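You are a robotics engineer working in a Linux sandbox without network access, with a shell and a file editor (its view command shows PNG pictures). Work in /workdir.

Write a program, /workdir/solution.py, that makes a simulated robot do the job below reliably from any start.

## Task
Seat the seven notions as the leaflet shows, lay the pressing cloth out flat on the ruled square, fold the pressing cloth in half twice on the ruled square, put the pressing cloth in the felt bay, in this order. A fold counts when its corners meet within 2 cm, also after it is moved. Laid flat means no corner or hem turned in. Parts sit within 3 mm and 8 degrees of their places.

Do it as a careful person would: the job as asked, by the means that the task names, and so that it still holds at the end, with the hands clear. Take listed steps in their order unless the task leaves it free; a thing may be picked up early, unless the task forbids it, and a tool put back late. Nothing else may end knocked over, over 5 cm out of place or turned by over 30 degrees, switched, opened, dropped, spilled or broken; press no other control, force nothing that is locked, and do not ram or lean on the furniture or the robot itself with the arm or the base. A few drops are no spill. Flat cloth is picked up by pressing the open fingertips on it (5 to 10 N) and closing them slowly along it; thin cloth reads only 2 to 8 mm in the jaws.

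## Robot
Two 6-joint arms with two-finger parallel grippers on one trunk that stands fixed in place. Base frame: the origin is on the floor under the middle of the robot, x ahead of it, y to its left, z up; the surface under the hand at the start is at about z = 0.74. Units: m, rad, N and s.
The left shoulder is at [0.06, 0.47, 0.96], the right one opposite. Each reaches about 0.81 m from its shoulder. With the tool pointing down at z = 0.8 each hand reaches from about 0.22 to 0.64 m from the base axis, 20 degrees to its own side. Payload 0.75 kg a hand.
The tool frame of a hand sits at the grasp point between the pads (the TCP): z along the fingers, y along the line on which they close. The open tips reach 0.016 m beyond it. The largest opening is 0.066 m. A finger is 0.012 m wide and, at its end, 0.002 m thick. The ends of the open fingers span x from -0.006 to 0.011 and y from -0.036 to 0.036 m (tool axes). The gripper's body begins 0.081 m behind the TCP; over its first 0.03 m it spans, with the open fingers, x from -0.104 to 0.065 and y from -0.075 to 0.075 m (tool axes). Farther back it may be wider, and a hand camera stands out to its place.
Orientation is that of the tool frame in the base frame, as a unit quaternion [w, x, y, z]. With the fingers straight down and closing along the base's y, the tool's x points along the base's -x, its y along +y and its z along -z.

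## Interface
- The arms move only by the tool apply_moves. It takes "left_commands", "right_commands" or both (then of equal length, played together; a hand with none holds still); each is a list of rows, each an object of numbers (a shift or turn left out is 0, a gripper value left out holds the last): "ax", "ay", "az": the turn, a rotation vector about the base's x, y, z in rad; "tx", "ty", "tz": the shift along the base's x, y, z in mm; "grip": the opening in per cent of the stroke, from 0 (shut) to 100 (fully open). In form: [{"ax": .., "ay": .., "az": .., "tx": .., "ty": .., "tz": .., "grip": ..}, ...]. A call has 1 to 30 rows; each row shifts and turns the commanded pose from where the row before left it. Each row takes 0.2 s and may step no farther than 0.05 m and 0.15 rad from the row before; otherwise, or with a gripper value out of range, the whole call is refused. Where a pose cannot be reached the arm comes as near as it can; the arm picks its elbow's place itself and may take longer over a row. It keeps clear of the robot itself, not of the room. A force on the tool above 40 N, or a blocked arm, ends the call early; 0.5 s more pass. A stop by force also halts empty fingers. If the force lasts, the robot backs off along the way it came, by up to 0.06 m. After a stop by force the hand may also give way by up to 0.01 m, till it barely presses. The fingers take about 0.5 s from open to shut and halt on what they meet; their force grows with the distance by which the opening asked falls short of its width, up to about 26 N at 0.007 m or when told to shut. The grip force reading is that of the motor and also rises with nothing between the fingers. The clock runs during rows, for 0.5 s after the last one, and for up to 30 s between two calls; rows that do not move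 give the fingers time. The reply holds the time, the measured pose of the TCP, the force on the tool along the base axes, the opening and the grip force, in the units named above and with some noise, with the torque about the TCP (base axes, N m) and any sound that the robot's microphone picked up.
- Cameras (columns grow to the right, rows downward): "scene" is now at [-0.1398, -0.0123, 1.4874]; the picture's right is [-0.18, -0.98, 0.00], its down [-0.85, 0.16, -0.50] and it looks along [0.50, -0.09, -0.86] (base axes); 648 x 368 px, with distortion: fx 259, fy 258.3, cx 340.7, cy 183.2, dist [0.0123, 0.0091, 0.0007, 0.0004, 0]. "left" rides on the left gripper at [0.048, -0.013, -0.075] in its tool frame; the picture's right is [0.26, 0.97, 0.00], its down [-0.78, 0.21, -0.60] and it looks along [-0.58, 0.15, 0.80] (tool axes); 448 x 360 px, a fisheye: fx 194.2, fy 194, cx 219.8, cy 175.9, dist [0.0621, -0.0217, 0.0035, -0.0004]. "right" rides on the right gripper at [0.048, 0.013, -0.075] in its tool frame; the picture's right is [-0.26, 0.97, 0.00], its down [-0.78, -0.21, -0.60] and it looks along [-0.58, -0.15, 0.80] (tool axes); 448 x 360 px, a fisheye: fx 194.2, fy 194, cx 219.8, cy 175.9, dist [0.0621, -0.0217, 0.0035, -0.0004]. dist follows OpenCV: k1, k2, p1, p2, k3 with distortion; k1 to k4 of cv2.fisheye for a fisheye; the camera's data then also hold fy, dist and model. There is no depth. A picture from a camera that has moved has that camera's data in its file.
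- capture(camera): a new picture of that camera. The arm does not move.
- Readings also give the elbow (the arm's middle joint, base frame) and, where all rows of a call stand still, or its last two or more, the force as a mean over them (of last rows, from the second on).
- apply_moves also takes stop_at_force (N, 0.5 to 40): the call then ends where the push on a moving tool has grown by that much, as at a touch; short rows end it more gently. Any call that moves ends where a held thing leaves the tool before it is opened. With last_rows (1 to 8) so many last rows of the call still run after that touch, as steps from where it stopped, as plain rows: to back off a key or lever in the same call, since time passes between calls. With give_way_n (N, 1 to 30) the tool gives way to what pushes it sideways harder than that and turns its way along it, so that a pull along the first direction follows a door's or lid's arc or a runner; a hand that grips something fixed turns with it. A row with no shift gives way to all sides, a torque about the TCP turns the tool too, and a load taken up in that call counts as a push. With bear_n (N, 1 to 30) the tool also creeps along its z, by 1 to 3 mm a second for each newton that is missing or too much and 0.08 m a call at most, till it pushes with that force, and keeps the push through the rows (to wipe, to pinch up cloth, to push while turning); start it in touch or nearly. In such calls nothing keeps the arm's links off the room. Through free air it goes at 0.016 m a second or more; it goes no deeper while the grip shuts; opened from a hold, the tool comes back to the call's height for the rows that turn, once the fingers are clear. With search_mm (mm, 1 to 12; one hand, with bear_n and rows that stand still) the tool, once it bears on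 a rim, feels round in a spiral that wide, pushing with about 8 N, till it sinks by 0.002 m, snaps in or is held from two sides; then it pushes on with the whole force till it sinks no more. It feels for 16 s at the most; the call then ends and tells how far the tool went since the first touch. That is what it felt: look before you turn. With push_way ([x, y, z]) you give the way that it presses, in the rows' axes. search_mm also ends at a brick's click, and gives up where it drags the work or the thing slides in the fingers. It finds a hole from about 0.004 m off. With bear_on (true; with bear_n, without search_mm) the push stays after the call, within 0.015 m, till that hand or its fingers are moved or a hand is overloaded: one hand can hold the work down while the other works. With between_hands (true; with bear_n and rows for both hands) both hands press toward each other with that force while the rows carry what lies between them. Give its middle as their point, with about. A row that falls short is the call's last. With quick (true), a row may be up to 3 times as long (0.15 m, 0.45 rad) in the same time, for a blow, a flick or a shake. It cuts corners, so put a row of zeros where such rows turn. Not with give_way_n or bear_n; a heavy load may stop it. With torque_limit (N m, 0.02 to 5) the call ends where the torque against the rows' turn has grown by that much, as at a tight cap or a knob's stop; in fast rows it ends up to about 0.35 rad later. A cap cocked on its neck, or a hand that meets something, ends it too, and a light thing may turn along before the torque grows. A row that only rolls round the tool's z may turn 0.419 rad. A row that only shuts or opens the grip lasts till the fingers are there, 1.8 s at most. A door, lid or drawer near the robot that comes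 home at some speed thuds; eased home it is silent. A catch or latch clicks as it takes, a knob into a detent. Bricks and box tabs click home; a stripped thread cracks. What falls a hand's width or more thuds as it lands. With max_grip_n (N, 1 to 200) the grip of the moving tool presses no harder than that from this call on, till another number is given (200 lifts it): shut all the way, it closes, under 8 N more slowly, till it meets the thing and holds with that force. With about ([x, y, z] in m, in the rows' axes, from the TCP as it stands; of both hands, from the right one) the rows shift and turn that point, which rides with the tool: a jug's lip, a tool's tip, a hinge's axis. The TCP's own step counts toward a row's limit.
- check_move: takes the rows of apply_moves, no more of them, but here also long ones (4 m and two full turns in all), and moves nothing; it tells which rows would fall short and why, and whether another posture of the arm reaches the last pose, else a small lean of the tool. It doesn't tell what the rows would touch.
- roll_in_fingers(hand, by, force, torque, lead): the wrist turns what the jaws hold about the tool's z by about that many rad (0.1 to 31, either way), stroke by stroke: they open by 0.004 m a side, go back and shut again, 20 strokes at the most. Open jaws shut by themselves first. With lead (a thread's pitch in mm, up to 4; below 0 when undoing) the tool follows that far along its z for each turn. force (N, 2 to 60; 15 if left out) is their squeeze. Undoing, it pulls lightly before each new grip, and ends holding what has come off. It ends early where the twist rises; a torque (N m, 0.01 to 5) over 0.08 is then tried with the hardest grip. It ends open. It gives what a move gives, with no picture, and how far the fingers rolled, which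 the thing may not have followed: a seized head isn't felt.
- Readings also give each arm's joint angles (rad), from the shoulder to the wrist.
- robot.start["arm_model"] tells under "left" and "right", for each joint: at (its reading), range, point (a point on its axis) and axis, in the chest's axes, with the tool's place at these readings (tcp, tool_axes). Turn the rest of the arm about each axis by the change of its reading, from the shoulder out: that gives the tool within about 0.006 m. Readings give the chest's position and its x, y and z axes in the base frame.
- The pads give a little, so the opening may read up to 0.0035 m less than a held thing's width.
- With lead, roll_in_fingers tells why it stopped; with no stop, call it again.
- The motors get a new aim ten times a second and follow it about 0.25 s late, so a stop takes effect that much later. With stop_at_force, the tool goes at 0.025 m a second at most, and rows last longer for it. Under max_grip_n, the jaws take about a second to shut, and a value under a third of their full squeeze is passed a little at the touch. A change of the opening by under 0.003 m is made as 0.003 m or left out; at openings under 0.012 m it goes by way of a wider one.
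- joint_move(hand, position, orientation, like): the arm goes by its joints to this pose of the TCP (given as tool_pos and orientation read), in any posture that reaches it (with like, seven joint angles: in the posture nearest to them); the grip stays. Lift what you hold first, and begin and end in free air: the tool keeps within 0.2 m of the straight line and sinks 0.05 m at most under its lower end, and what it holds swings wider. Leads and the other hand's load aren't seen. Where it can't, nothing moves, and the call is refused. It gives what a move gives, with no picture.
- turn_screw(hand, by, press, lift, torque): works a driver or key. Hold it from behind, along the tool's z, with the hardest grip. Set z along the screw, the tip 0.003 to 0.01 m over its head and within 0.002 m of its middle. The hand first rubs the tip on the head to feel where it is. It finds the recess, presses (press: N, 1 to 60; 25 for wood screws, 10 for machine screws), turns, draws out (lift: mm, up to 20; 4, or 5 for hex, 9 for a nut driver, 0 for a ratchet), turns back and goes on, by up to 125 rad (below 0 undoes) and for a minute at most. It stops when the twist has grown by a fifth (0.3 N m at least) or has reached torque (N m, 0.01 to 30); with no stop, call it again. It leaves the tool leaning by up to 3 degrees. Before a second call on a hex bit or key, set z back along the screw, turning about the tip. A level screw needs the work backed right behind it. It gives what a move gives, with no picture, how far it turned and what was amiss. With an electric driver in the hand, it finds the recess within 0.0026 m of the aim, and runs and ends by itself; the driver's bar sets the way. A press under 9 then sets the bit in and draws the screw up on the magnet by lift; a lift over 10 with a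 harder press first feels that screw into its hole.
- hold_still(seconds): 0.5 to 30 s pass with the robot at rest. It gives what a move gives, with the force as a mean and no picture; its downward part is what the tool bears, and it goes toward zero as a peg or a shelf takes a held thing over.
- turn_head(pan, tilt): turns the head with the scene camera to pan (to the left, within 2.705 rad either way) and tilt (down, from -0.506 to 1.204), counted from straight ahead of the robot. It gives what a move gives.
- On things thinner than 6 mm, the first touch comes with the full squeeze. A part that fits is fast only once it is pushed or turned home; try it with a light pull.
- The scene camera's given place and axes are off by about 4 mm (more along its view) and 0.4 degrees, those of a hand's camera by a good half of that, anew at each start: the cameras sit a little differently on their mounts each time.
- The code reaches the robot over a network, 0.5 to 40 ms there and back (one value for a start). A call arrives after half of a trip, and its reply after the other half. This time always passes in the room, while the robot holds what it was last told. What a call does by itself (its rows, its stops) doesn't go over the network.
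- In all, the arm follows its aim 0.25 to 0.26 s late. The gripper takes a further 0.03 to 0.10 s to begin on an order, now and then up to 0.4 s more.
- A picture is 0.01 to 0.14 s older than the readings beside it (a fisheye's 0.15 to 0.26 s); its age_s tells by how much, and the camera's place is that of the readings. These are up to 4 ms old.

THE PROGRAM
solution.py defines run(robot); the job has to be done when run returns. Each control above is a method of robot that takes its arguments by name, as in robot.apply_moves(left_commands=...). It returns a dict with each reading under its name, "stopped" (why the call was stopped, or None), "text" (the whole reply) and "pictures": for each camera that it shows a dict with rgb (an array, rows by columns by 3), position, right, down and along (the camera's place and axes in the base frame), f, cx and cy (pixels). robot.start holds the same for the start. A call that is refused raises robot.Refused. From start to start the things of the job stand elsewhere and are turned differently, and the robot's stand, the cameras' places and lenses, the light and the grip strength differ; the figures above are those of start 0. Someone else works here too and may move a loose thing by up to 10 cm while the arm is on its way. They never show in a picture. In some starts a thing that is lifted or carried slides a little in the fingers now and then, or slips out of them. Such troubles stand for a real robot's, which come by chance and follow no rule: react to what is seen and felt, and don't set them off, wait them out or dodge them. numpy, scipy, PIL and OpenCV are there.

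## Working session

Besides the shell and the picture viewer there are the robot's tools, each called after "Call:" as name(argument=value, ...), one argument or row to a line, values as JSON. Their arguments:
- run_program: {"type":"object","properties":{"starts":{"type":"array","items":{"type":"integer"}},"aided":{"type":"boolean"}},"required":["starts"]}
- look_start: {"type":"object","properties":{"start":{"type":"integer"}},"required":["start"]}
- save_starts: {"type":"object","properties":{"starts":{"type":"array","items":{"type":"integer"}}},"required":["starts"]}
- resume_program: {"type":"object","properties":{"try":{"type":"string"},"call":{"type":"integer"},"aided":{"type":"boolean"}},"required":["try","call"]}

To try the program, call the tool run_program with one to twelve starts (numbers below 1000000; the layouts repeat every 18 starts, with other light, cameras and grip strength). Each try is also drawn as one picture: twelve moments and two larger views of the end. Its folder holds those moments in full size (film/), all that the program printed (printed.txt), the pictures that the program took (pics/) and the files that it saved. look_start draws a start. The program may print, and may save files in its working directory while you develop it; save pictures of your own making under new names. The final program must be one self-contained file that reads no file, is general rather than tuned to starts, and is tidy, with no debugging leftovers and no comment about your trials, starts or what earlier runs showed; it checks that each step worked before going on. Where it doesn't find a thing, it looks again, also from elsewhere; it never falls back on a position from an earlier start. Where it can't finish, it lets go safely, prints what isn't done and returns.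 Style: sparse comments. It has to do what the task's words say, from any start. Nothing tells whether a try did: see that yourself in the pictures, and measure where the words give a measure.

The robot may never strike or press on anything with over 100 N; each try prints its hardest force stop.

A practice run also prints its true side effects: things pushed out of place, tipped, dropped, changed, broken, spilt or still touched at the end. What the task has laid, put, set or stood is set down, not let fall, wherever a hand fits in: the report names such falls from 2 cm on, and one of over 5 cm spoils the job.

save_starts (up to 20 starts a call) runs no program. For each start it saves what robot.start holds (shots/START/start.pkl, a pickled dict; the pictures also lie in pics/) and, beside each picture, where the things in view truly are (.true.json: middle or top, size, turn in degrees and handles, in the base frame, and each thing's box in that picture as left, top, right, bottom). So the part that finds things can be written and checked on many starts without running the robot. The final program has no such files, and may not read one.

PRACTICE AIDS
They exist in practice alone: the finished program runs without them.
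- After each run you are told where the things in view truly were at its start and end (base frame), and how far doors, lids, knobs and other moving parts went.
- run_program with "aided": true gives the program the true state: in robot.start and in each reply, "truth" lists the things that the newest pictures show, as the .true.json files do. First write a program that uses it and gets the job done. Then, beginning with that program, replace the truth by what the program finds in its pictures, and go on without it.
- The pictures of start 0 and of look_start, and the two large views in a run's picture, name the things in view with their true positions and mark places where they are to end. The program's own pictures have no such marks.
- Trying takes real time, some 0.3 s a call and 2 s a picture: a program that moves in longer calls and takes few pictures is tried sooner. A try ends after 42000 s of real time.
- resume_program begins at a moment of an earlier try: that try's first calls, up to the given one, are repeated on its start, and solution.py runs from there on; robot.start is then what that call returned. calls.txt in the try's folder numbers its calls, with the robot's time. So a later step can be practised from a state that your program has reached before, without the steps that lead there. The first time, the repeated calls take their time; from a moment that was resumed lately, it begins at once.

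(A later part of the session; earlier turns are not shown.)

View /workdir/view/a.png

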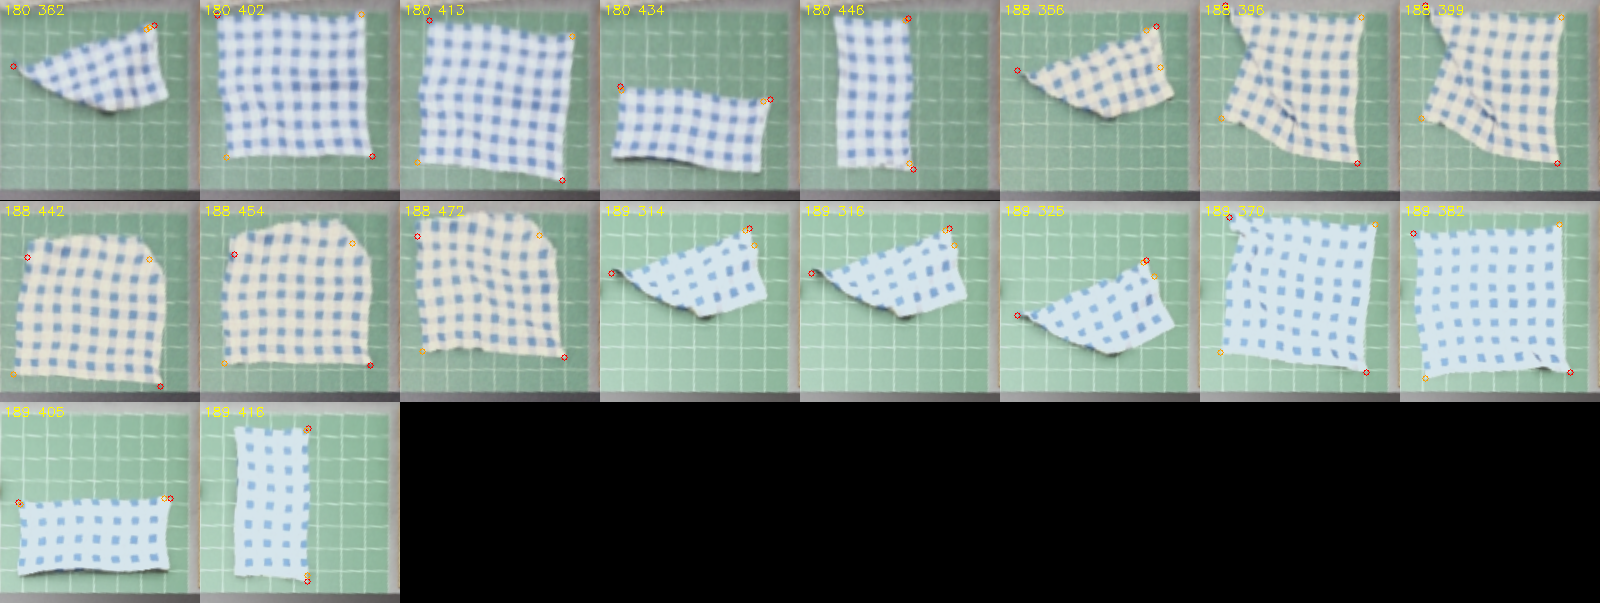

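```bash
cd /workdir; cat > t_depth.py <<'EOF'
from dev import *
import ast
rows=[];ims=[]
for d in sorted(glob.glob('runs/224_*')+glob.glob('runs/217_*')):
    txt=open(d+'/log.txt').read()
    if ' landing ' not in txt: continue
    V=views(d[5:])
    for m in re.finditer(r'^(\d+) landing (\(.*\)) \[(.*)\]',txt,re.M):
        n=int(m[1]); tips,ends,T=ast.literal_eval(m[2]); v=[v for v in V if not v.fisheye and v.call==n]
        if not v or not T: continue
        v=v[0]; tip=v.mat(np.array(tips[1])/1e3); T=np.array(T); near=T[np.argsort(T[:,0])[:2]]; up=near[np.argmax(near[:,2])]
        nxt=re.search(r'(\d+) F2 1:\S+ 3:(\S+) 2:(\S+)',txt[m.end():]); f2=nxt[2]+' '+nxt[3] if nxt and int(nxt[1])<n+25 else ''
        c=ClothMap(v,v.mat,0.001,tip[2]-TABLE); x,y=((c.plan.points[c.mask]-tip)@v.mat.R[:,:2]).T
        sel=(x<-0.004)&(y<0.01)&(y>-0.05); sel2=(x>0.02)&(x<0.035)&(y>-0.06)&(y<0.03)
        t=(v.mat.local(v.mat.p+up/1e3)*1e3-tips[1]).round()
        a=np.percentile(y[sel],2)*1e3 if sel.sum()>20 else np.nan; b=30-sel2.sum()/15
        rows.append((t[1],a,b)); print(d[5:],n,t,round(a,1),round(b,1),f2)
        pl=Plan(tip[0]+np.array([-0.05,0.06]),tip[1]+np.array([-0.06,0.05]),0.00055,tip[2]); im=np.clip(pl.draw(v),0,255).astype(np.uint8).copy(); dots(im,pl.index(tip),1,(0,255,0),2); dots(im,pl.index(v.mat.p+near/1e3),1,(255,0,0),2); ims.append(label(im[::-1,::-1],f'{d[-3:]} {n}'))
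r=np.array(rows); r=r[np.isfinite(r).all(1)]; print(r.std(0),np.corrcoef(r.T)[0]); show('a',montage(ims[-16:],8,1.0))
EOF
python3 t_depth.py
```

```text
217_start162 196 [-27. -29.  20.] -35.1 -13.7 
217_start162 256 [-21. -23.  25.] -22.2 -14.4 
217_start163 253 [-26. -17.  24.] -25.2 -15.7 5,-7,2 -2,-6,4
217_start165 229 [-36. -22.   9.] -25.2 -18.9 11,4,1 9,24,3
217_start166 208 [-32. -20.  -1.] -19.0 -13.8 
217_start166 266 [-28. -20.  10.] -21.0 -14.5 
217_start166 326 [-22. -16.   1.] -25.0 -14.5 
217_start166 384 [-16. -17.  13.] -17.0 -13.7 
217_start166 432 [ -9. -24.  22.] -25.0 -12.3 -22,-12,-2 -5,-4,8
217_start167 265 [-14. -23.  26.] -18.9 -13.3 -14,-11,0 -23,-10,3
217_start168 191 [-23.   8. -27.] -19.7 -14.8 
217_start168 238 [-18.  -6. -27.] -10.7 -13.1 
217_start168 284 [-32. -20.   3.] -20.7 -13.1 
217_start168 355 [-18. -12.   8.] -19.7 -12.5 4,5,13 -10,1,5
217_start169 193 [-34.  -8.  -5.] -8.6 -7.7 
217_start169 239 [-15. -26.  21.] -29.5 -13.1 -7,-9,8 -14,-10,5
217_start170 212 [-17. -21.  18.] -23.9 -17.5 -2,-13,0 -1,-12,0
217_start176 214 [-25. -27.  24.] -33.3 -18.6 
217_start176 274 [-31. -22.  19.] -27.3 -18.8 
217_start176 331 [-28. -21.  14.] -25.3 -18.8 
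217_start176 376 [-20. -23.  16.] -26.3 -16.3 2,5,9 -6,16,7
217_start177 207 [-22. -17.  15.] -21.0 -14.8 -4,-2,0 -9,-2,0
224_start180 221 [-18. -18.  20.] -19.3 -14.3 
224_start180 273 [-16. -11.  11.] -12.4 -15.0 4,3,-1 4,10,3
224_start180 484 [-18. -18.  17.] -22.4 -14.5 
224_start180 535 [-27.  -9.  18.] -17.4 -13.7 12,6,-2 11,5,9
224_start181 193 [-15. -22.  18.] -22.6 -15.9 
224_start181 245 [-14. -24.  24.] -19.5 -16.9 -2,-7,1 -3,1,3
224_start183 229 [-25. -12.  19.] -19.4 -16.6 18,7,-3 18,9,-2
224_start184 199 [-18. -15.  19.] -18.0 -14.1 9,0,0 10,6,0
224_start185 194 [-26.  -8.  19.] -14.3 -12.9 
224_start185 244 [-24. -13.  21.] -16.4 -13.3 12,3,0 7,20,5
224_start187 192 [-16. -16.  19.] -18.0 -11.8 
224_start187 239 [-18. -16.  19.] -18.0 -13.4 3,-2,4 0,-2,6
224_start188 218 [ -4. -18.  16.] -6.8 -16.9 
224_start188 271 [-21. -20.  15.] -22.8 -18.8 -3,2,0 -2,23,-4
224_start189 225 [-16. -24.  16.] -22.7 -15.5 10,-1,-1 5,16,13
224_start189 453 [  1. -31.  31.] -4.7 -14.3 
224_start189 507 [-10. -27.  28.] -17.8 -14.6 12,-17,0 16,-19,9
224_start190 219 [-26. -22.  13.] -24.8 -13.4 6,-1,2 6,6,2
[7.1859 6.2266 2.2467] [1.     0.4056 0.3039]
```

View /workdir/view/a.png

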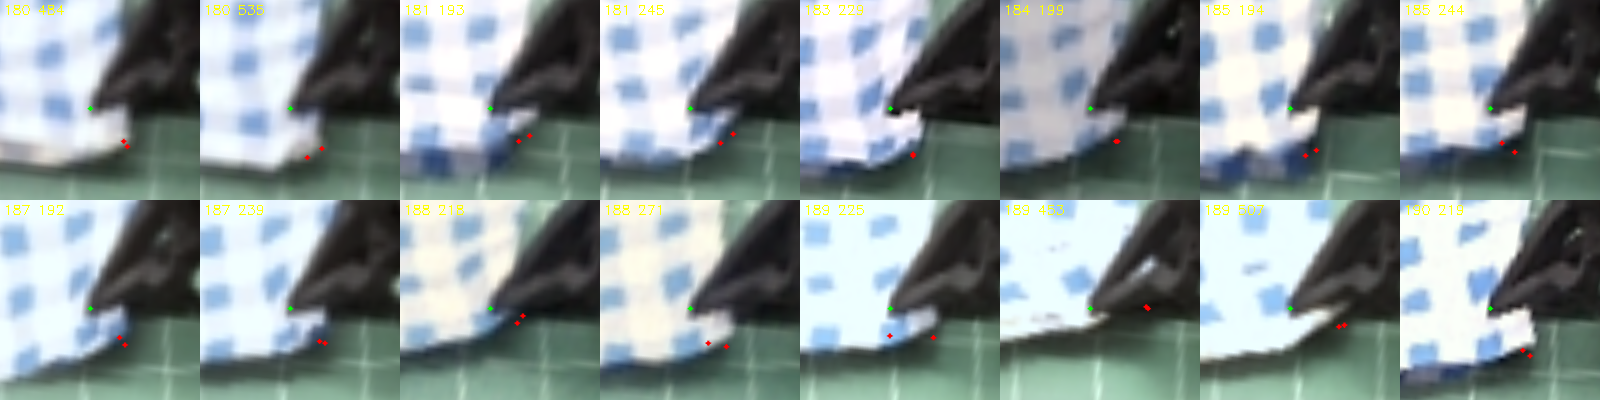

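```bash
cd /workdir; sed -i 's/sel=(x<-0.004)/sel=(x<0.004)/; s/rows.append((t\[1\],a,b)); print.*/f2 and rows.append((int(f2.split(",")[1]),t[1],a,((x<0.004)\&(abs(y+0.01)<0.01)).sum()\/20,d[5:8]=="224"))/; s/^r=np.array(rows).*/r=np.array(rows,float); print(r.round().T); print(np.corrcoef(r.T)[0])\nfor cols in ([4],[2,4],[3,4],[2,3,4],[2,3]):\n    A=np.c_[np.ones(len(r)),r[:,cols]]; k=np.linalg.lstsq(A,r[:,0],rcond=None)[0]; print(cols,k,(A@k-r[:,0]).std())/' t_depth.py; python3 t_depth.py
```

```text
[[ -7.   4. -12. -11.   5.  -9. -13.   5.  -2.   3.   6.  -7.   7.   0.   3.  -2.   2.  -1. -17.  -1.]
 [-17. -22. -24. -23. -12. -26. -21. -23. -17. -11.  -9. -24. -12. -15. -13. -16. -20. -24. -27. -22.]
 [-25. -25. -24. -22. -20. -29. -24. -26. -20. -12. -16. -21. -19. -18. -17. -18. -23. -23. -21. -25.]
 [ 25.  37.  22.  15.  31.  24.  18.  29.  16.  11.  24.  20.  21.  15.  16.  19.  23.  16.  13.  22.]
 [  0.   0.   0.   0.   0.   0.   0.   0.   0.   1.   1.   1.   1.   1.   1.   1.   1.   1.   1.   1.]]
[1.     0.6749 0.3623 0.3585 0.2714]
[4] [-4.4444  3.8081] 6.7185105371937786
[2, 4] [9.2952 0.5729 1.1715] 6.489588291065775
[3, 4] [-21.6759   0.7109   8.0688] 5.481825141703889
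[2, 3, 4] [0.0847 1.1121 0.9134 4.1649] 4.458994454581549
[2, 3] [9.6242 1.3759 0.8375] 4.738711306609128
```

```bash
cd /workdir; cat > ed9.py <<'EOF'
from sub import sub
sub('H','''                for arm, depth, flap in zip(rig.arms, (0.016, 0.02), (self.FROM_END - 0.002, self.flap(after.view)))}''',
'''                for arm, (depth, flap) in zip(rig.arms, ((0.016, self.FROM_END - 0.002), self.flap(after.view)))}''')
sub('H','''"""How far the end of the strip stands out from the right hand's fingers."""''','''"""How far the side and the end of the strip will stand out from the right hand's fingertips."""''')
sub('H','''        in_sight = ((x < 0.004) & (np.abs(y + 0.01) < 0.01)).sum() * cloth.plan.cell ** 2 / 0.02
        return 0.0105 + 0.62 * min(in_sight, 0.04)''','''        end = min(((x < 0.004) & (np.abs(y + 0.01) < 0.01)).sum() * cloth.plan.cell ** 2 / 0.02, 0.04)
        side = -np.percentile(np.append(y[(x < 0.004) & (np.abs(y + 0.02) < 0.03)], -0.02), 2)
        return np.clip(0.0167 + 0.8 * side - 0.68 * end, 0.014, 0.027), 0.0105 + 0.62 * end''')
EOF
python3 ed9.py; sed -i "s/'flap',round(1e3\*r)/'flap',np.round(1e3*np.array(r))/" tr.py; python3 build.py; cat > t_q.py <<'EOF'
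from dev import *
exec(open('devhook.py').read())
S=pickle.load(open('runs/224_start184/log.pkl','rb'))[1]
class FR: start=shot(201)
rig=Rig(FR()); restore(rig,S[max(S)]); page=Page(rig,rig.arms,rig.mat.R[:,0])
txt=open('runs/224_start184/log.txt').read(); import ast
m=re.search(r'^(\d+) landing (\(.*\)) \[(.*)\]',txt,re.M); tips=ast.literal_eval(m[2])[0]
rig.right.pose=page.leaning(rig.right,rig.mat(np.array(tips[1])/1e3),0.82)
V=views('224_start184'); print(page.flap([v for v in V if not v.fisheye and v.call==int(m[1])][0]))
v=[v for v in V if hasattr(v,'floor')][-1]; t=ClothMap(v,Pose(*v.floor),0.001,BOARD+0.004,size=BAY_SIZE).top_corner(Corner(v.spot,v.hems,v.blue)); print(t.inset,corners_meet(t,np.array([0.011,0])))
EOF
python3 t_q.py; python3 t_m.py; head -22 solution.py; grep -n "#" solution.py; cp -r src bak_src_227
```

```text
(np.float64(0.02075944462015384), np.float64(0.019923999999999997))
[0.0105 0.    ] True
(-0.20047287776168637, 0.18989138136539094)
(-0.20099796261733333, 0.2009900058020716)
"""Seats the notions in the fitting tray, then spreads, folds and stows the pressing cloth."""
import contextlib
import copy
import itertools
import re

import cv2
import numpy as np
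from scipy import ndimage
from scipy.spatial.transform import Rotation

TABLE = 0.74
UP = np.array([0.0, 0.0, 1.0])
DOWN = np.diag([-1.0, 1.0, -1.0])


class Failed(Exception):
    pass


def unit(v):
    v = np.asarray(v, float)
281:# Joint zeros, sag of shoulder and elbow, tool offset, base offset and base yaw.
1264:# Places and yaws from the middle of the ruled square.
```

View /workdir/view/a.png

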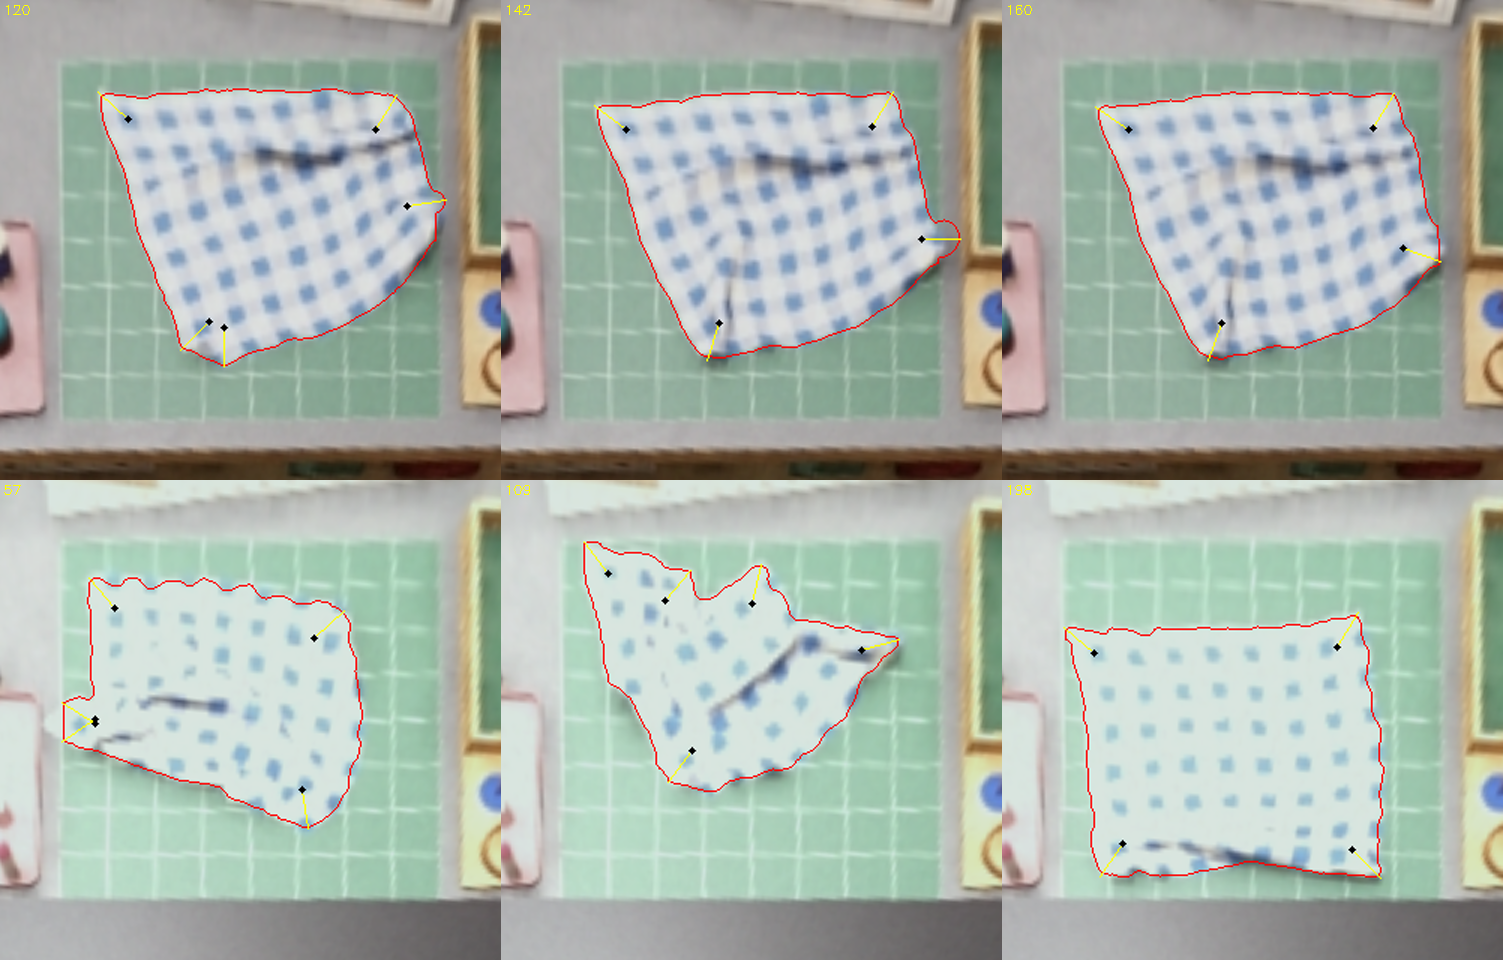

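Call:
run_program(
  starts=[1000,1001,1002,1003,1004,1005,1006,1007,1008,1009,1010,1011],
)

```text
start 1000: the program ran to its end; ended at 3188 s after 1722 calls; force stops 0; side effects: none; picture: runs/227_start1000/film.png
truly, at the start (base frame, m): blue cotton reel middle [0.401, 0.105, 0.764], turned 25.0 degrees; red cotton reel middle [0.39, 0.325, 0.764], turned -132.0 degrees; black cotton reel middle [0.377, 0.234, 0.764], turned 136.0 degrees; tailors thimble middle [0.45, 0.154, 0.751], turned 45.0 degrees; round tape measure middle [0.3, 0.322, 0.755], turned -104.0 degrees; little pincushion middle [0.253, 0.23, 0.763], turned -157.0 degrees; chalk pen middle [0.323, 0.27, 0.776], turned -146.0 degrees; pressing cloth middle [0.52, 0.291, 0.756], its own corners [[0.473, 0.396, 0.741], [0.46, 0.25, 0.74], [0.578, 0.237, 0.741], [0.589, 0.386, 0.741]], 30% lying open; ruled square top [0.4, -0.13, 0.74], turned -90.0 degrees; felt bay top [0.475, -0.465, 0.748], turned -90.0 degrees; pink notions tray middle [0.325, 0.215, 0.746], turned -90.0 degrees; leaflet middle [0.731, -0.124, 0.873], turned -82.0 degrees; patched orange t-shirt middle [0.756, 0.271, 0.778], its own corners (two of the hem, then the upper outer ends) [[0.786, 0.248, 0.745], [0.728, 0.259, 0.745], [0.661, 0.238, 0.745], [0.806, 0.314, 0.745]], the middle of its top edge [0.721, 0.275, 0.804], 17% lying open; mending basket middle [0.745, 0.265, 0.767], turned -90.0 degrees
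truly, at the end (base frame, m): blue cotton reel middle [0.321, -0.374, 0.768], turned -34.0 degrees; red cotton reel middle [0.322, -0.434, 0.768], turned 84.0 degrees; black cotton reel middle [0.321, -0.494, 0.768], turned 14.0 degrees; tailors thimble middle [0.322, -0.555, 0.759], turned -78.0 degrees; round tape measure middle [0.262, -0.384, 0.759], turned -90.0 degrees; little pincushion middle [0.263, -0.47, 0.767], turned 80.0 degrees; chalk pen middle [0.263, -0.55, 0.78], turned 105.0 degrees; pressing cloth middle [0.365, -0.086, 0.744], its own corners [[0.254, -0.241, 0.747], [0.5, -0.219, 0.754], [0.48, 0.07, 0.75], [0.286, 0.023, 0.74]], 73% lying open; ruled square top [0.4, -0.13, 0.74], turned -90.0 degrees; felt bay top [0.475, -0.464, 0.748], turned -90.0 degrees; wooden fitting tray middle [0.41, -0.464, 0.758], turned -90.0 degrees; pink notions tray middle [0.325, 0.215, 0.746], turned -90.0 degrees; folded blue t-shirt middle [0.705, -0.52, 0.771], turned -89.0 degrees
Not done: folding the cloth and stowing it (no attempt left the cloth neatly folded in the bay).

start 1001: the program ran to its end; ended at 2885 s after 1562 calls; force stops 0; side effects: none; picture: runs/227_start1001/film.png
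truly, at the start (base frame, m): blue cotton reel middle [0.467, 0.17, 0.764], turned -87.0 degrees; red cotton reel middle [0.444, 0.345, 0.764], turned 172.0 degrees; black cotton reel middle [0.424, 0.226, 0.764], turned -81.0 degrees; tailors thimble middle [0.491, 0.253, 0.755], turned -68.0 degrees; round tape measure middle [0.346, 0.371, 0.755], turned 33.0 degrees; little pincushion middle [0.397, 0.175, 0.763], turned 92.0 degrees; chalk pen middle [0.521, 0.198, 0.772], turned 148.0 degrees; pressing cloth middle [0.619, 0.341, 0.756], its own corners [[0.573, 0.446, 0.741], [0.56, 0.3, 0.74], [0.677, 0.287, 0.741], [0.689, 0.436, 0.741]], 30% lying open; ruled square top [0.5, -0.08, 0.74], turned -90.0 degrees; felt bay top [0.575, -0.415, 0.748], turned -90.0 degrees; pink notions tray middle [0.412, 0.264, 0.746], turned -87.0 degrees; patched orange t-shirt middle [0.856, 0.321, 0.778], its own corners (two of the hem, then the upper outer ends) [[0.886, 0.299, 0.745], [0.828, 0.309, 0.745], [0.761, 0.289, 0.745], [0.906, 0.364, 0.745]], the middle of its top edge [0.821, 0.325, 0.804], 17% lying open; mending basket middle [0.845, 0.315, 0.767], turned -90.0 degrees
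truly, at the end (base frame, m): blue cotton reel middle [0.419, -0.325, 0.768], turned -170.0 degrees; red cotton reel middle [0.418, -0.385, 0.768], turned 34.0 degrees; black cotton reel middle [0.419, -0.444, 0.768], turned -145.0 degrees; tailors thimble middle [0.418, -0.504, 0.759], turned -141.0 degrees; round tape measure middle [0.36, -0.336, 0.759], turned -92.0 degrees; little pincushion middle [0.36, -0.42, 0.767], turned 30.0 degrees; chalk pen middle [0.36, -0.499, 0.78], turned 57.0 degrees; pressing cloth middle [0.492, -0.087, 0.742], its own corners [[0.373, 0.078, 0.752], [0.332, -0.207, 0.753], [0.621, -0.233, 0.743], [0.611, 0.01, 0.742]], 90% lying open; ruled square top [0.5, -0.08, 0.74], turned -90.0 degrees; felt bay top [0.572, -0.415, 0.748], turned -90.0 degrees; wooden fitting tray middle [0.507, -0.415, 0.758], turned -90.0 degrees; pink notions tray middle [0.412, 0.264, 0.746], turned -87.0 degrees
Not done: folding the cloth and stowing it (no attempt left the cloth neatly folded in the bay).

start 1002: the program ran to its end; ended at 1579 s after 959 calls; force stops 0; side effects: none; picture: runs/227_start1002/film.png
truly, at the start (base frame, m): blue cotton reel middle [0.375, 0.069, 0.764], turned -90.0 degrees; red cotton reel middle [0.365, 0.268, 0.764], turned -70.0 degrees; black cotton reel middle [0.375, 0.197, 0.764], turned -90.0 degrees; tailors thimble middle [0.325, 0.063, 0.755], turned -112.0 degrees; round tape measure middle [0.258, 0.258, 0.755], turned -13.0 degrees; little pincushion middle [0.294, 0.141, 0.763], turned 36.0 degrees; chalk pen middle [0.43, 0.063, 0.772], turned 117.0 degrees; pressing cloth middle [0.519, 0.241, 0.756], its own corners [[0.473, 0.346, 0.741], [0.46, 0.2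, 0.74], [0.578, 0.187, 0.741], [0.589, 0.336, 0.741]], 30% lying open; ruled square top [0.4, -0.18, 0.74], turned -90.0 degrees; felt bay top [0.475, -0.515, 0.748], turned -90.0 degrees; pink notions tray middle [0.325, 0.165, 0.746], turned -90.0 degrees; leaflet middle [0.705, -0.216, 0.873], turned -88.0 degrees; wooden fitting tray middle [0.41, -0.515, 0.758], turned -90.0 degrees
truly, at the end (base frame, m): blue cotton reel middle [0.32, -0.425, 0.768], turned 89.0 degrees; red cotton reel middle [0.32, -0.485, 0.768], turned 156.0 degrees; black cotton reel middle [0.32, -0.546, 0.768], turned 146.0 degrees; tailors thimble middle [0.32, -0.606, 0.759], turned 138.0 degrees; round tape measure middle [0.261, -0.436, 0.759], turned -92.0 degrees; little pincushion middle [0.262, -0.52, 0.767], turned -45.0 degrees; chalk pen middle [0.261, -0.6, 0.78], turned 10.0 degrees; pressing cloth middle [0.515, -0.146, 0.75], its own corners [[0.548, -0.124, 0.741], [0.567, -0.307, 0.747], [0.593, -0.041, 0.748], [0.584, -0.048, 0.74]], 39% lying open; ruled square top [0.4, -0.18, 0.74], turned -90.0 degrees; felt bay top [0.474, -0.515, 0.748], turned -90.0 degrees; wooden fitting tray middle [0.409, -0.515, 0.758], turned -90.0 degrees; pink notions tray middle [0.325, 0.165, 0.746], turned -90.0 degrees; folded blue t-shirt middle [0.705, -0.569, 0.771], turned -89.0 degrees
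Not done: folding the cloth and stowing it (the cloth could not be brought onto the ruled square).

start 1003: the program ran to its end; ended at 752 s after 491 calls; force stops 0; side effects: none; picture: runs/227_start1003/film.png
truly, at the start (base frame, m): blue cotton reel middle [0.455, 0.136, 0.76], turned -50.0 degrees; red cotton reel middle [0.359, 0.211, 0.764], turned 135.0 degrees; black cotton reel middle [0.364, 0.159, 0.764], turned -175.0 degrees; tailors thimble middle [0.312, 0.133, 0.755], turned -170.0 degrees; round tape measure middle [0.29, 0.281, 0.755], turned -139.0 degrees; little pincushion middle [0.244, 0.199, 0.763], turned 153.0 degrees; chalk pen middle [0.231, 0.13, 0.776], turned -21.0 degrees; pressing cloth middle [0.52, 0.291, 0.756], its own corners [[0.473, 0.396, 0.741], [0.46, 0.25, 0.74], [0.578, 0.237, 0.741], [0.589, 0.386, 0.741]], 30% lying open; ruled square top [0.4, -0.13, 0.74], turned -90.0 degrees; felt bay top [0.475, -0.465, 0.748], turned -90.0 degrees; pink notions tray middle [0.309, 0.204, 0.746], turned -87.0 degrees; leaflet middle [0.713, -0.093, 0.873], turned -88.0 degrees; patched orange t-shirt middle [0.756, 0.271, 0.778], its own corners (two of the hem, then the upper outer ends) [[0.786, 0.248, 0.745], [0.728, 0.259, 0.745], [0.661, 0.238, 0.745], [0.806, 0.314, 0.745]], the middle of its top edge [0.721, 0.275, 0.804], 17% lying open; mending basket middle [0.745, 0.265, 0.767], turned -90.0 degrees
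truly, at the end (base frame, m): blue cotton reel middle [0.318, -0.376, 0.768], turned -118.0 degrees; red cotton reel middle [0.318, -0.437, 0.768], turned 23.0 degrees; black cotton reel middle [0.318, -0.496, 0.768], turned 64.0 degrees; tailors thimble middle [0.318, -0.557, 0.759], turned 70.0 degrees; round tape measure middle [0.257, -0.393, 0.77], turned 43.0 degrees; little pincushion middle [0.244, 0.199, 0.763], turned 153.0 degrees; chalk pen middle [0.231, 0.13, 0.776], turned -21.0 degrees; pressing cloth middle [0.52, 0.291, 0.756], its own corners [[0.473, 0.396, 0.741], [0.46, 0.25, 0.74], [0.578, 0.237, 0.741], [0.589, 0.386, 0.741]], 30% lying open; ruled square top [0.4, -0.13, 0.74], turned -90.0 degrees; felt bay top [0.471, -0.465, 0.748], turned -90.0 degrees; wooden fitting tray middle [0.406, -0.466, 0.758], turned -90.0 degrees; pink notions tray middle [0.309, 0.204, 0.746], turned -87.0 degrees
Not done: seating the notions, folding the cloth and stowing it (the tape measure could not be seated).

start 1004: the program ran to its end; ended at 1309 s after 804 calls; force stops 0; side effects: none; picture: runs/227_start1004/film.png
truly, at the start (base frame, m): blue cotton reel middle [0.342, 0.06, 0.764], turned -137.0 degrees; red cotton reel middle [0.307, 0.25, 0.764], turned -177.0 degrees; black cotton reel middle [0.238, 0.152, 0.764], turned 111.0 degrees; tailors thimble middle [0.436, 0.11, 0.751], turned 168.0 degrees; round tape measure middle [0.253, 0.268, 0.755], turned 0.0 degrees; little pincushion middle [0.327, 0.124, 0.763], turned 93.0 degrees; chalk pen middle [0.319, 0.181, 0.776], turned 94.0 degrees; pressing cloth middle [0.52, 0.241, 0.756], its own corners [[0.473, 0.346, 0.741], [0.46, 0.2, 0.74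], [0.578, 0.187, 0.741], [0.589, 0.336, 0.741]], 30% lying open; ruled square top [0.4, -0.18, 0.74], turned -90.0 degrees; felt bay top [0.475, -0.515, 0.748], turned -90.0 degrees; pink notions tray middle [0.313, 0.165, 0.746], turned -93.0 degrees; leaflet middle [0.714, -0.144, 0.873], turned -89.0 degrees; wooden fitting tray middle [0.41, -0.515, 0.758], turned -90.0 degrees
truly, at the end (base frame, m): blue cotton reel middle [0.32, -0.425, 0.768], turned 162.0 degrees; red cotton reel middle [0.32, -0.485, 0.768], turned 147.0 degrees; black cotton reel middle [0.32, -0.545, 0.768], turned 109.0 degrees; tailors thimble middle [0.32, -0.606, 0.759], turned 51.0 degrees; round tape measure middle [0.261, -0.436, 0.759], turned -97.0 degrees; little pincushion middle [0.262, -0.52, 0.767], turned 8.0 degrees; chalk pen middle [0.262, -0.6, 0.78], turned -13.0 degrees; pressing cloth middle [0.461, -0.506, 0.753], its own corners [[0.528, -0.432, 0.749], [0.524, -0.439, 0.749], [0.531, -0.435, 0.751], [0.53, -0.428, 0.75]], 26% lying open; ruled square top [0.4, -0.18, 0.74], turned -90.0 degrees; felt bay top [0.474, -0.515, 0.748], turned -90.0 degrees; wooden fitting tray middle [0.409, -0.515, 0.758], turned -90.0 degrees

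start 1005: the program ran to its end; ended at 1312 s after 833 calls; force stops 0; side effects: none; picture: runs/227_start1005/film.png
truly, at the start (base frame, m): blue cotton reel middle [0.278, 0.15, 0.764], turned 31.0 degrees; red cotton reel middle [0.398, 0.274, 0.764], turned 117.0 degrees; black cotton reel middle [0.455, 0.068, 0.76], turned 137.0 degrees; tailors thimble middle [0.401, 0.071, 0.755], turned 141.0 degrees; round tape measure middle [0.256, 0.274, 0.755], turned 7.0 degrees; little pincushion middle [0.371, 0.196, 0.763], turned 99.0 degrees; chalk pen middle [0.309, 0.085, 0.776], turned -94.0 degrees; pressing cloth middle [0.52, 0.241, 0.756], its own corners [[0.473, 0.346, 0.741], [0.46, 0.2, 0.74], [0.578, 0.187, 0.741], [0.589, 0.336, 0.741]], 30% lying open; ruled square top [0.4, -0.18, 0.74], turned -90.0 degrees; felt bay top [0.475, -0.515, 0.748], turned -90.0 degrees; pink notions tray middle [0.325, 0.165, 0.746], turned -90.0 degrees; patched orange t-shirt middle [0.756, 0.221, 0.778], its own corners (two of the hem, then the upper outer ends) [[0.786, 0.198, 0.745], [0.728, 0.209, 0.745], [0.661, 0.188, 0.745], [0.806, 0.264, 0.745]], the middle of its top edge [0.721, 0.225, 0.804], 17% lying open; mending basket middle [0.745, 0.215, 0.767], turned -90.0 degrees
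truly, at the end (base frame, m): blue cotton reel middle [0.319, -0.424, 0.768], turned -27.0 degrees; red cotton reel middle [0.319, -0.484, 0.768], turned -21.0 degrees; black cotton reel middle [0.318, -0.544, 0.768], turned 38.0 degrees; tailors thimble middle [0.318, -0.604, 0.759], turned 23.0 degrees; round tape measure middle [0.26, -0.435, 0.759], turned -91.0 degrees; little pincushion middle [0.259, -0.519, 0.767], turned -3.0 degrees; chalk pen middle [0.26, -0.599, 0.78], turned 167.0 degrees; pressing cloth middle [0.474, -0.518, 0.752], its own corners [[0.552, -0.45, 0.75], [0.549, -0.457, 0.749], [0.553, -0.452, 0.752], [0.553, -0.454, 0.751]], 27% lying open; ruled square top [0.4, -0.18, 0.74], turned -90.0 degrees; felt bay top [0.472, -0.514, 0.748], turned -90.0 degrees; wooden fitting tray middle [0.407, -0.514, 0.758], turned -90.0 degrees; pink notions tray middle [0.322, 0.162, 0.746], turned -91.0 degrees

start 1006: the program ran to its end; ended at 680 s after 403 calls; force stops 0; side effects: none; picture: runs/227_start1006/film.png
truly, at the start (base frame, m): blue cotton reel middle [0.319, 0.243, 0.764], turned -175.0 degrees; red cotton reel middle [0.39, 0.304, 0.764], turned -32.0 degrees; black cotton reel middle [0.325, 0.3, 0.764], turned -154.0 degrees; tailors thimble middle [0.264, 0.108, 0.755], turned -133.0 degrees; round tape measure middle [0.259, 0.304, 0.755], turned 174.0 degrees; little pincushion middle [0.331, 0.128, 0.763], turned 88.0 degrees; chalk pen middle [0.237, 0.204, 0.776], turned -127.0 degrees; pressing cloth middle [0.52, 0.291, 0.756], its own corners [[0.473, 0.396, 0.741], [0.46, 0.25, 0.74], [0.578, 0.237, 0.741], [0.589, 0.386, 0.741]], 30% lying open; ruled square top [0.4, -0.13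, 0.74], turned -90.0 degrees; felt bay top [0.475, -0.465, 0.748], turned -90.0 degrees; pink notions tray middle [0.321, 0.198, 0.746], turned -87.0 degrees; leaflet middle [0.738, -0.116, 0.873], turned -82.0 degrees; wooden fitting tray middle [0.41, -0.465, 0.758], turned -90.0 degrees
truly, at the end (base frame, m): blue cotton reel middle [0.32, -0.373, 0.768], turned 138.0 degrees; red cotton reel middle [0.32, -0.434, 0.768], turned -164.0 degrees; black cotton reel middle [0.32, -0.494, 0.768], turned 74.0 degrees; tailors thimble middle [0.319, -0.555, 0.759], turned 143.0 degrees; round tape measure middle [0.241, 0.288, 0.766], turned 82.0 degrees; little pincushion middle [0.331, 0.128, 0.763], turned 88.0 degrees; chalk pen middle [0.237, 0.204, 0.776], turned -127.0 degrees; pressing cloth middle [0.52, 0.291, 0.756], its own corners [[0.473, 0.396, 0.741], [0.46, 0.25, 0.74], [0.578, 0.237, 0.741], [0.589, 0.386, 0.741]], 30% lying open; ruled square top [0.4, -0.13, 0.74], turned -90.0 degrees; felt bay top [0.473, -0.464, 0.748], turned -90.0 degrees; wooden fitting tray middle [0.408, -0.464, 0.758], turned -90.0 degrees; pink notions tray middle [0.321, 0.198, 0.746], turned -87.0 degrees
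Not done: seating the notions, folding the cloth and stowing it (the tape measure could not be seated).

start 1007: the program ran to its end; ended at 1897 s after 1085 calls; force stops 0; side effects: none; picture: runs/227_start1007/film.png
truly, at the start (base frame, m): blue cotton reel middle [0.385, 0.188, 0.764], turned 110.0 degrees; red cotton reel middle [0.277, 0.371, 0.764], turned 90.0 degrees; black cotton reel middle [0.454, 0.225, 0.76], turned 147.0 degrees; tailors thimble middle [0.255, 0.185, 0.755], turned -153.0 degrees; round tape measure middle [0.245, 0.268, 0.755], turned 57.0 degrees; little pincushion middle [0.319, 0.274, 0.763], turned -179.0 degrees; chalk pen middle [0.33, 0.333, 0.776], turned -173.0 degrees; pressing cloth middle [0.519, 0.341, 0.756], its own corners [[0.473, 0.446, 0.741], [0.46, 0.3, 0.74], [0.577, 0.287, 0.741], [0.589, 0.436, 0.741]], 30% lying open; ruled square top [0.4, -0.08, 0.74], turned -90.0 degrees; felt bay top [0.475, -0.415, 0.748], turned -90.0 degrees; pink notions tray middle [0.311, 0.295, 0.746], turned -87.0 degrees; leaflet middle [0.717, -0.068, 0.873], turned -89.0 degrees; wooden fitting tray middle [0.41, -0.415, 0.758], turned -90.0 degrees
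truly, at the end (base frame, m): blue cotton reel middle [0.32, -0.326, 0.768], turned 54.0 degrees; red cotton reel middle [0.32, -0.385, 0.768], turned 34.0 degrees; black cotton reel middle [0.321, -0.445, 0.768], turned 21.0 degrees; tailors thimble middle [0.32, -0.506, 0.759], turned 100.0 degrees; round tape measure middle [0.261, -0.335, 0.759], turned -90.0 degrees; little pincushion middle [0.262, -0.42, 0.767], turned 117.0 degrees; chalk pen middle [0.262, -0.501, 0.78], turned 80.0 degrees; pressing cloth middle [0.466, -0.42, 0.752], its own corners [[0.529, -0.325, 0.753], [0.53, -0.338, 0.75], [0.535, -0.361, 0.749], [0.535, -0.367, 0.75]], 28% lying open; ruled square top [0.4, -0.08, 0.74], turned -90.0 degrees; felt bay top [0.474, -0.415, 0.748], turned -90.0 degrees; wooden fitting tray middle [0.409, -0.415, 0.758], turned -90.0 degrees; pink notions tray middle [0.311, 0.295, 0.746], turned -87.0 degrees; folded blue t-shirt middle [0.705, -0.469, 0.771], turned -89.0 degrees

start 1008: the program ran to its end; ended at 1251 s after 760 calls; force stops 0; side effects: none; picture: runs/227_start1008/film.png
truly, at the start (base frame, m): blue cotton reel middle [0.363, 0.155, 0.764], turned 179.0 degrees; red cotton reel middle [0.37, 0.352, 0.764], turned -89.0 degrees; black cotton reel middle [0.392, 0.268, 0.764], turned 78.0 degrees; tailors thimble middle [0.297, 0.219, 0.755], turned 163.0 degrees; round tape measure middle [0.281, 0.357, 0.755], turned 74.0 degrees; little pincushion middle [0.293, 0.271, 0.763], turned -150.0 degrees; chalk pen middle [0.311, 0.174, 0.776], turned 47.0 degrees; pressing cloth middle [0.519, 0.341, 0.756], its own corners [[0.473, 0.446, 0.741], [0.46, 0.3, 0.74], [0.577, 0.287, 0.741],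 [0.589, 0.436, 0.741]], 30% lying open; ruled square top [0.4, -0.08, 0.74], turned -90.0 degrees; felt bay top [0.475, -0.415, 0.748], turned -90.0 degrees; pink notions tray middle [0.323, 0.255, 0.746], turned -89.0 degrees; leaflet middle [0.691, -0.06, 0.873], turned -84.0 degrees
truly, at the end (base frame, m): blue cotton reel middle [0.32, -0.325, 0.768], turned 125.0 degrees; red cotton reel middle [0.32, -0.384, 0.768], turned -148.0 degrees; black cotton reel middle [0.32, -0.445, 0.768], turned -47.0 degrees; tailors thimble middle [0.319, -0.506, 0.759], turned 66.0 degrees; round tape measure middle [0.261, -0.335, 0.759], turned -90.0 degrees; little pincushion middle [0.261, -0.42, 0.767], turned 140.0 degrees; chalk pen middle [0.261, -0.499, 0.78], turned -35.0 degrees; pressing cloth middle [0.471, -0.411, 0.752], its own corners [[0.543, -0.342, 0.751], [0.54, -0.352, 0.749], [0.55, -0.342, 0.756], [0.55, -0.34, 0.753]], 28% lying open; ruled square top [0.4, -0.08, 0.74], turned -90.0 degrees; felt bay top [0.473, -0.415, 0.748], turned -90.0 degrees; wooden fitting tray middle [0.408, -0.415, 0.758], turned -90.0 degrees; pink notions tray middle [0.323, 0.255, 0.746], turned -89.0 degrees

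start 1009: the program ran to its end; ended at 2695 s after 1535 calls; force stops 0; side effects: none; picture: runs/227_start1009/film.png
truly, at the start (base frame, m): blue cotton reel middle [0.292, 0.123, 0.764], turned 109.0 degrees; red cotton reel middle [0.392, 0.319, 0.764], turned -97.0 degrees; black cotton reel middle [0.354, 0.274, 0.764], turned 96.0 degrees; tailors thimble middle [0.338, 0.137, 0.755], turned -102.0 degrees; round tape measure middle [0.301, 0.314, 0.755], turned -97.0 degrees; little pincushion middle [0.29, 0.23, 0.763], turned -97.0 degrees; chalk pen middle [0.244, 0.203, 0.776], turned -31.0 degrees; pressing cloth middle [0.519, 0.291, 0.756], its own corners [[0.473, 0.396, 0.741], [0.46, 0.25, 0.74], [0.578, 0.237, 0.741], [0.589, 0.386, 0.741]], 30% lying open; ruled square top [0.4, -0.13, 0.74], turned -90.0 degrees; felt bay top [0.475, -0.465, 0.748], turned -90.0 degrees; pink notions tray middle [0.33, 0.23, 0.746], turned -97.0 degrees; leaflet middle [0.694, -0.098, 0.873], turned -96.0 degrees; wooden fitting tray middle [0.41, -0.465, 0.758], turned -90.0 degrees
truly, at the end (base frame, m): blue cotton reel middle [0.318, -0.377, 0.768], turned 56.0 degrees; red cotton reel middle [0.318, -0.437, 0.768], turned 102.0 degrees; black cotton reel middle [0.319, -0.497, 0.768], turned -36.0 degrees; tailors thimble middle [0.319, -0.557, 0.759], turned 142.0 degrees; round tape measure middle [0.26, -0.388, 0.759], turned -88.0 degrees; little pincushion middle [0.26, -0.472, 0.767], turned 154.0 degrees; chalk pen middle [0.261, -0.552, 0.78], turned -120.0 degrees; pressing cloth middle [0.456, -0.091, 0.747], its own corners [[0.427, -0.17, 0.746], [0.459, -0.049, 0.764], [0.535, -0.194, 0.741], [0.378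, -0.147, 0.741]], 28% lying open; ruled square top [0.4, -0.13, 0.74], turned -90.0 degrees; felt bay top [0.472, -0.466, 0.748], turned -90.0 degrees; wooden fitting tray middle [0.407, -0.466, 0.758], turned -90.0 degrees; pink notions tray middle [0.33, 0.23, 0.746], turned -97.0 degrees
Not done: folding the cloth and stowing it (no attempt left the cloth neatly folded in the bay).

start 1010: the program ran to its end; ended at 1193 s after 720 calls; force stops 0; side effects: none; picture: runs/227_start1010/film.png
truly, at the start (base frame, m): blue cotton reel middle [0.504, 0.128, 0.76], turned -159.0 degrees; red cotton reel middle [0.417, 0.139, 0.764], turned 53.0 degrees; black cotton reel middle [0.287, 0.176, 0.764], turned 87.0 degrees; tailors thimble middle [0.336, 0.159, 0.755], turned -97.0 degrees; round tape measure middle [0.391, 0.29, 0.755], turned 160.0 degrees; little pincushion middle [0.298, 0.286, 0.763], turned 33.0 degrees; chalk pen middle [0.301, 0.13, 0.776], turned -168.0 degrees; pressing cloth middle [0.57, 0.291, 0.756], its own corners [[0.523, 0.396, 0.741], [0.51, 0.25, 0.74], [0.628, 0.237, 0.741], [0.639, 0.386, 0.741]], 30% lying open; ruled square top [0.45, -0.13, 0.74], turned -90.0 degrees; felt bay top [0.525, -0.465, 0.748], turned -90.0 degrees; pink notions tray middle [0.362, 0.234, 0.746], turned -92.0 degrees
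truly, at the end (base frame, m): blue cotton reel middle [0.37, -0.375, 0.768], turned 132.0 degrees; red cotton reel middle [0.37, -0.434, 0.768], turned 11.0 degrees; black cotton reel middle [0.37, -0.494, 0.768], turned 66.0 degrees; tailors thimble middle [0.369, -0.555, 0.759], turned 140.0 degrees; round tape measure middle [0.311, -0.385, 0.759], turned -90.0 degrees; little pincushion middle [0.31, -0.47, 0.767], turned -51.0 degrees; chalk pen middle [0.311, -0.55, 0.78], turned 106.0 degrees; pressing cloth middle [0.525, -0.478, 0.752], its own corners [[0.593, -0.4, 0.754], [0.591, -0.408, 0.749], [0.595, -0.407, 0.754], [0.603, -0.411, 0.753]], 28% lying open; ruled square top [0.45, -0.13, 0.74], turned -90.0 degrees; felt bay top [0.523, -0.465, 0.748], turned -90.0 degrees; wooden fitting tray middle [0.458, -0.465, 0.758], turned -90.0 degrees; pink notions tray middle [0.361, 0.234, 0.746], turned -92.0 degrees

start 1011: the program ran to its end; ended at 3373 s after 1869 calls; force stops 0; side effects: none; picture: runs/227_start1011/film.png
truly, at the start (base frame, m): blue cotton reel middle [0.334, 0.115, 0.764], turned -46.0 degrees; red cotton reel middle [0.315, 0.236, 0.764], turned -20.0 degrees; black cotton reel middle [0.345, 0.179, 0.764], turned -22.0 degrees; tailors thimble middle [0.392, 0.263, 0.755], turned -48.0 degrees; round tape measure middle [0.455, 0.065, 0.751], turned -150.0 degrees; little pincushion middle [0.266, 0.125, 0.763], turned 104.0 degrees; chalk pen middle [0.252, 0.062, 0.776], turned -48.0 degrees; pressing cloth middle [0.52, 0.241, 0.756], its own corners [[0.473, 0.346, 0.741], [0.46, 0.2, 0.74], [0.578, 0.187, 0.741], [0.589, 0.336, 0.741]], 30% lying open; ruled square top [0.4, -0.18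, 0.74], turned -90.0 degrees; felt bay top [0.475, -0.515, 0.748], turned -90.0 degrees; pink notions tray middle [0.312, 0.165, 0.746], turned -90.0 degrees
truly, at the end (base frame, m): blue cotton reel middle [0.318, -0.425, 0.768], turned -111.0 degrees; red cotton reel middle [0.318, -0.485, 0.768], turned -136.0 degrees; black cotton reel middle [0.319, -0.545, 0.768], turned -137.0 degrees; tailors thimble middle [0.318, -0.605, 0.759], turned 149.0 degrees; round tape measure middle [0.259, -0.435, 0.759], turned -87.0 degrees; little pincushion middle [0.26, -0.519, 0.767], turned 27.0 degrees; chalk pen middle [0.26, -0.6, 0.78], turned -154.0 degrees; pressing cloth middle [0.378, -0.202, 0.744], its own corners [[0.469, -0.303, 0.743], [0.513, -0.055, 0.741], [0.223, -0.077, 0.741], [0.276, -0.353, 0.741]], 85% lying open; ruled square top [0.4, -0.18, 0.74], turned -90.0 degrees; felt bay top [0.472, -0.515, 0.748], turned -90.0 degrees; wooden fitting tray middle [0.407, -0.515, 0.758], turned -90.0 degrees; pink notions tray middle [0.311, 0.158, 0.746], turned -91.0 degrees
Not done: folding the cloth and stowing it (no attempt left the cloth neatly folded in the bay).
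```

```bash
cd /workdir; ls runs/227_start1000/pics | wc -l; ls runs/227_start1000/pics | tail -4; cat runs/227_start1000/pics/$(ls runs/227_start1000/pics | grep right.json | tail -1); cat > cv.py <<'EOF'
from dev import *
import os
class FR:
    def __init__(s,pic): s.start=shot(201); s.pic=pic; s.rep=dict(s.start,stopped=None,text='')
    def turn_head(s,**k): return s.rep
    def hold_still(s,**k): return s.rep
    def capture(s,**k): return dict(pictures=dict(scene=s.pic))
def pics(run,cam=''): return sorted((int(os.path.basename(f).split('_')[0]),f) for f in glob.glob(f'/workdir/runs/{run}/pics/*{cam}.png'))
def rig_of(run):
    rig=Rig(FR(loadpic(pics(run,'scene')[1][1]))); calibrate_scene(rig); return rig
def scene_of(rig,f):
    v=View(loadpic(f),rig.gains['scene']); return v.placed(rig.scene_fix*v.pose)
if __name__=='__main__':
    ims=[]; px=int(sys.argv[3])
    for r in sys.argv[1].split(','):
        r,k=r.split(':'); a,b=map(int,k.split('-')); rig=rig_of(r); last=-9
        for n,f in pics(r,'scene')[2:]:
            if a<=n<=b and n>last+3:
                last=n; v=scene_of(rig,f); ch=find_checks(v,rig.mat); dy=-0.25 if ch is not None and ch[:,1].mean()<rig.mat.p[1]-0.2 else 0
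                plan=Plan(rig.mat.p[0]+np.array([-0.22,0.22]),rig.mat.p[1]+dy+np.array([-0.22,0.22]),0.44/px,TABLE+0.003)
                ims.append(label((plan.draw(v)*0.9)[:px,:px][::-1,::-1],f'{r[-2:]} {n}'))
    show('a',montage(ims,int(sys.argv[2]),1.0))
EOF
python3 cv.py 227_start1000:0-2000 11 145
```

```text
470
960_right.json
960_right.png
989_scene.json
989_scene.png
{"position": [0.4505, -0.295, 0.905], "right": [-0.7656, 0.642, 0.0417], "down": [0.525, 0.586, 0.6173], "along": [0.3719, 0.4945, -0.7856], "f": 194.2, "cx": 219.8, "cy": 175.9, "fy": 194.0, "dist": [0.0621, -0.0217, 0.0035, -0.0004], "model": "fisheye", "age_s": 0.22}
```

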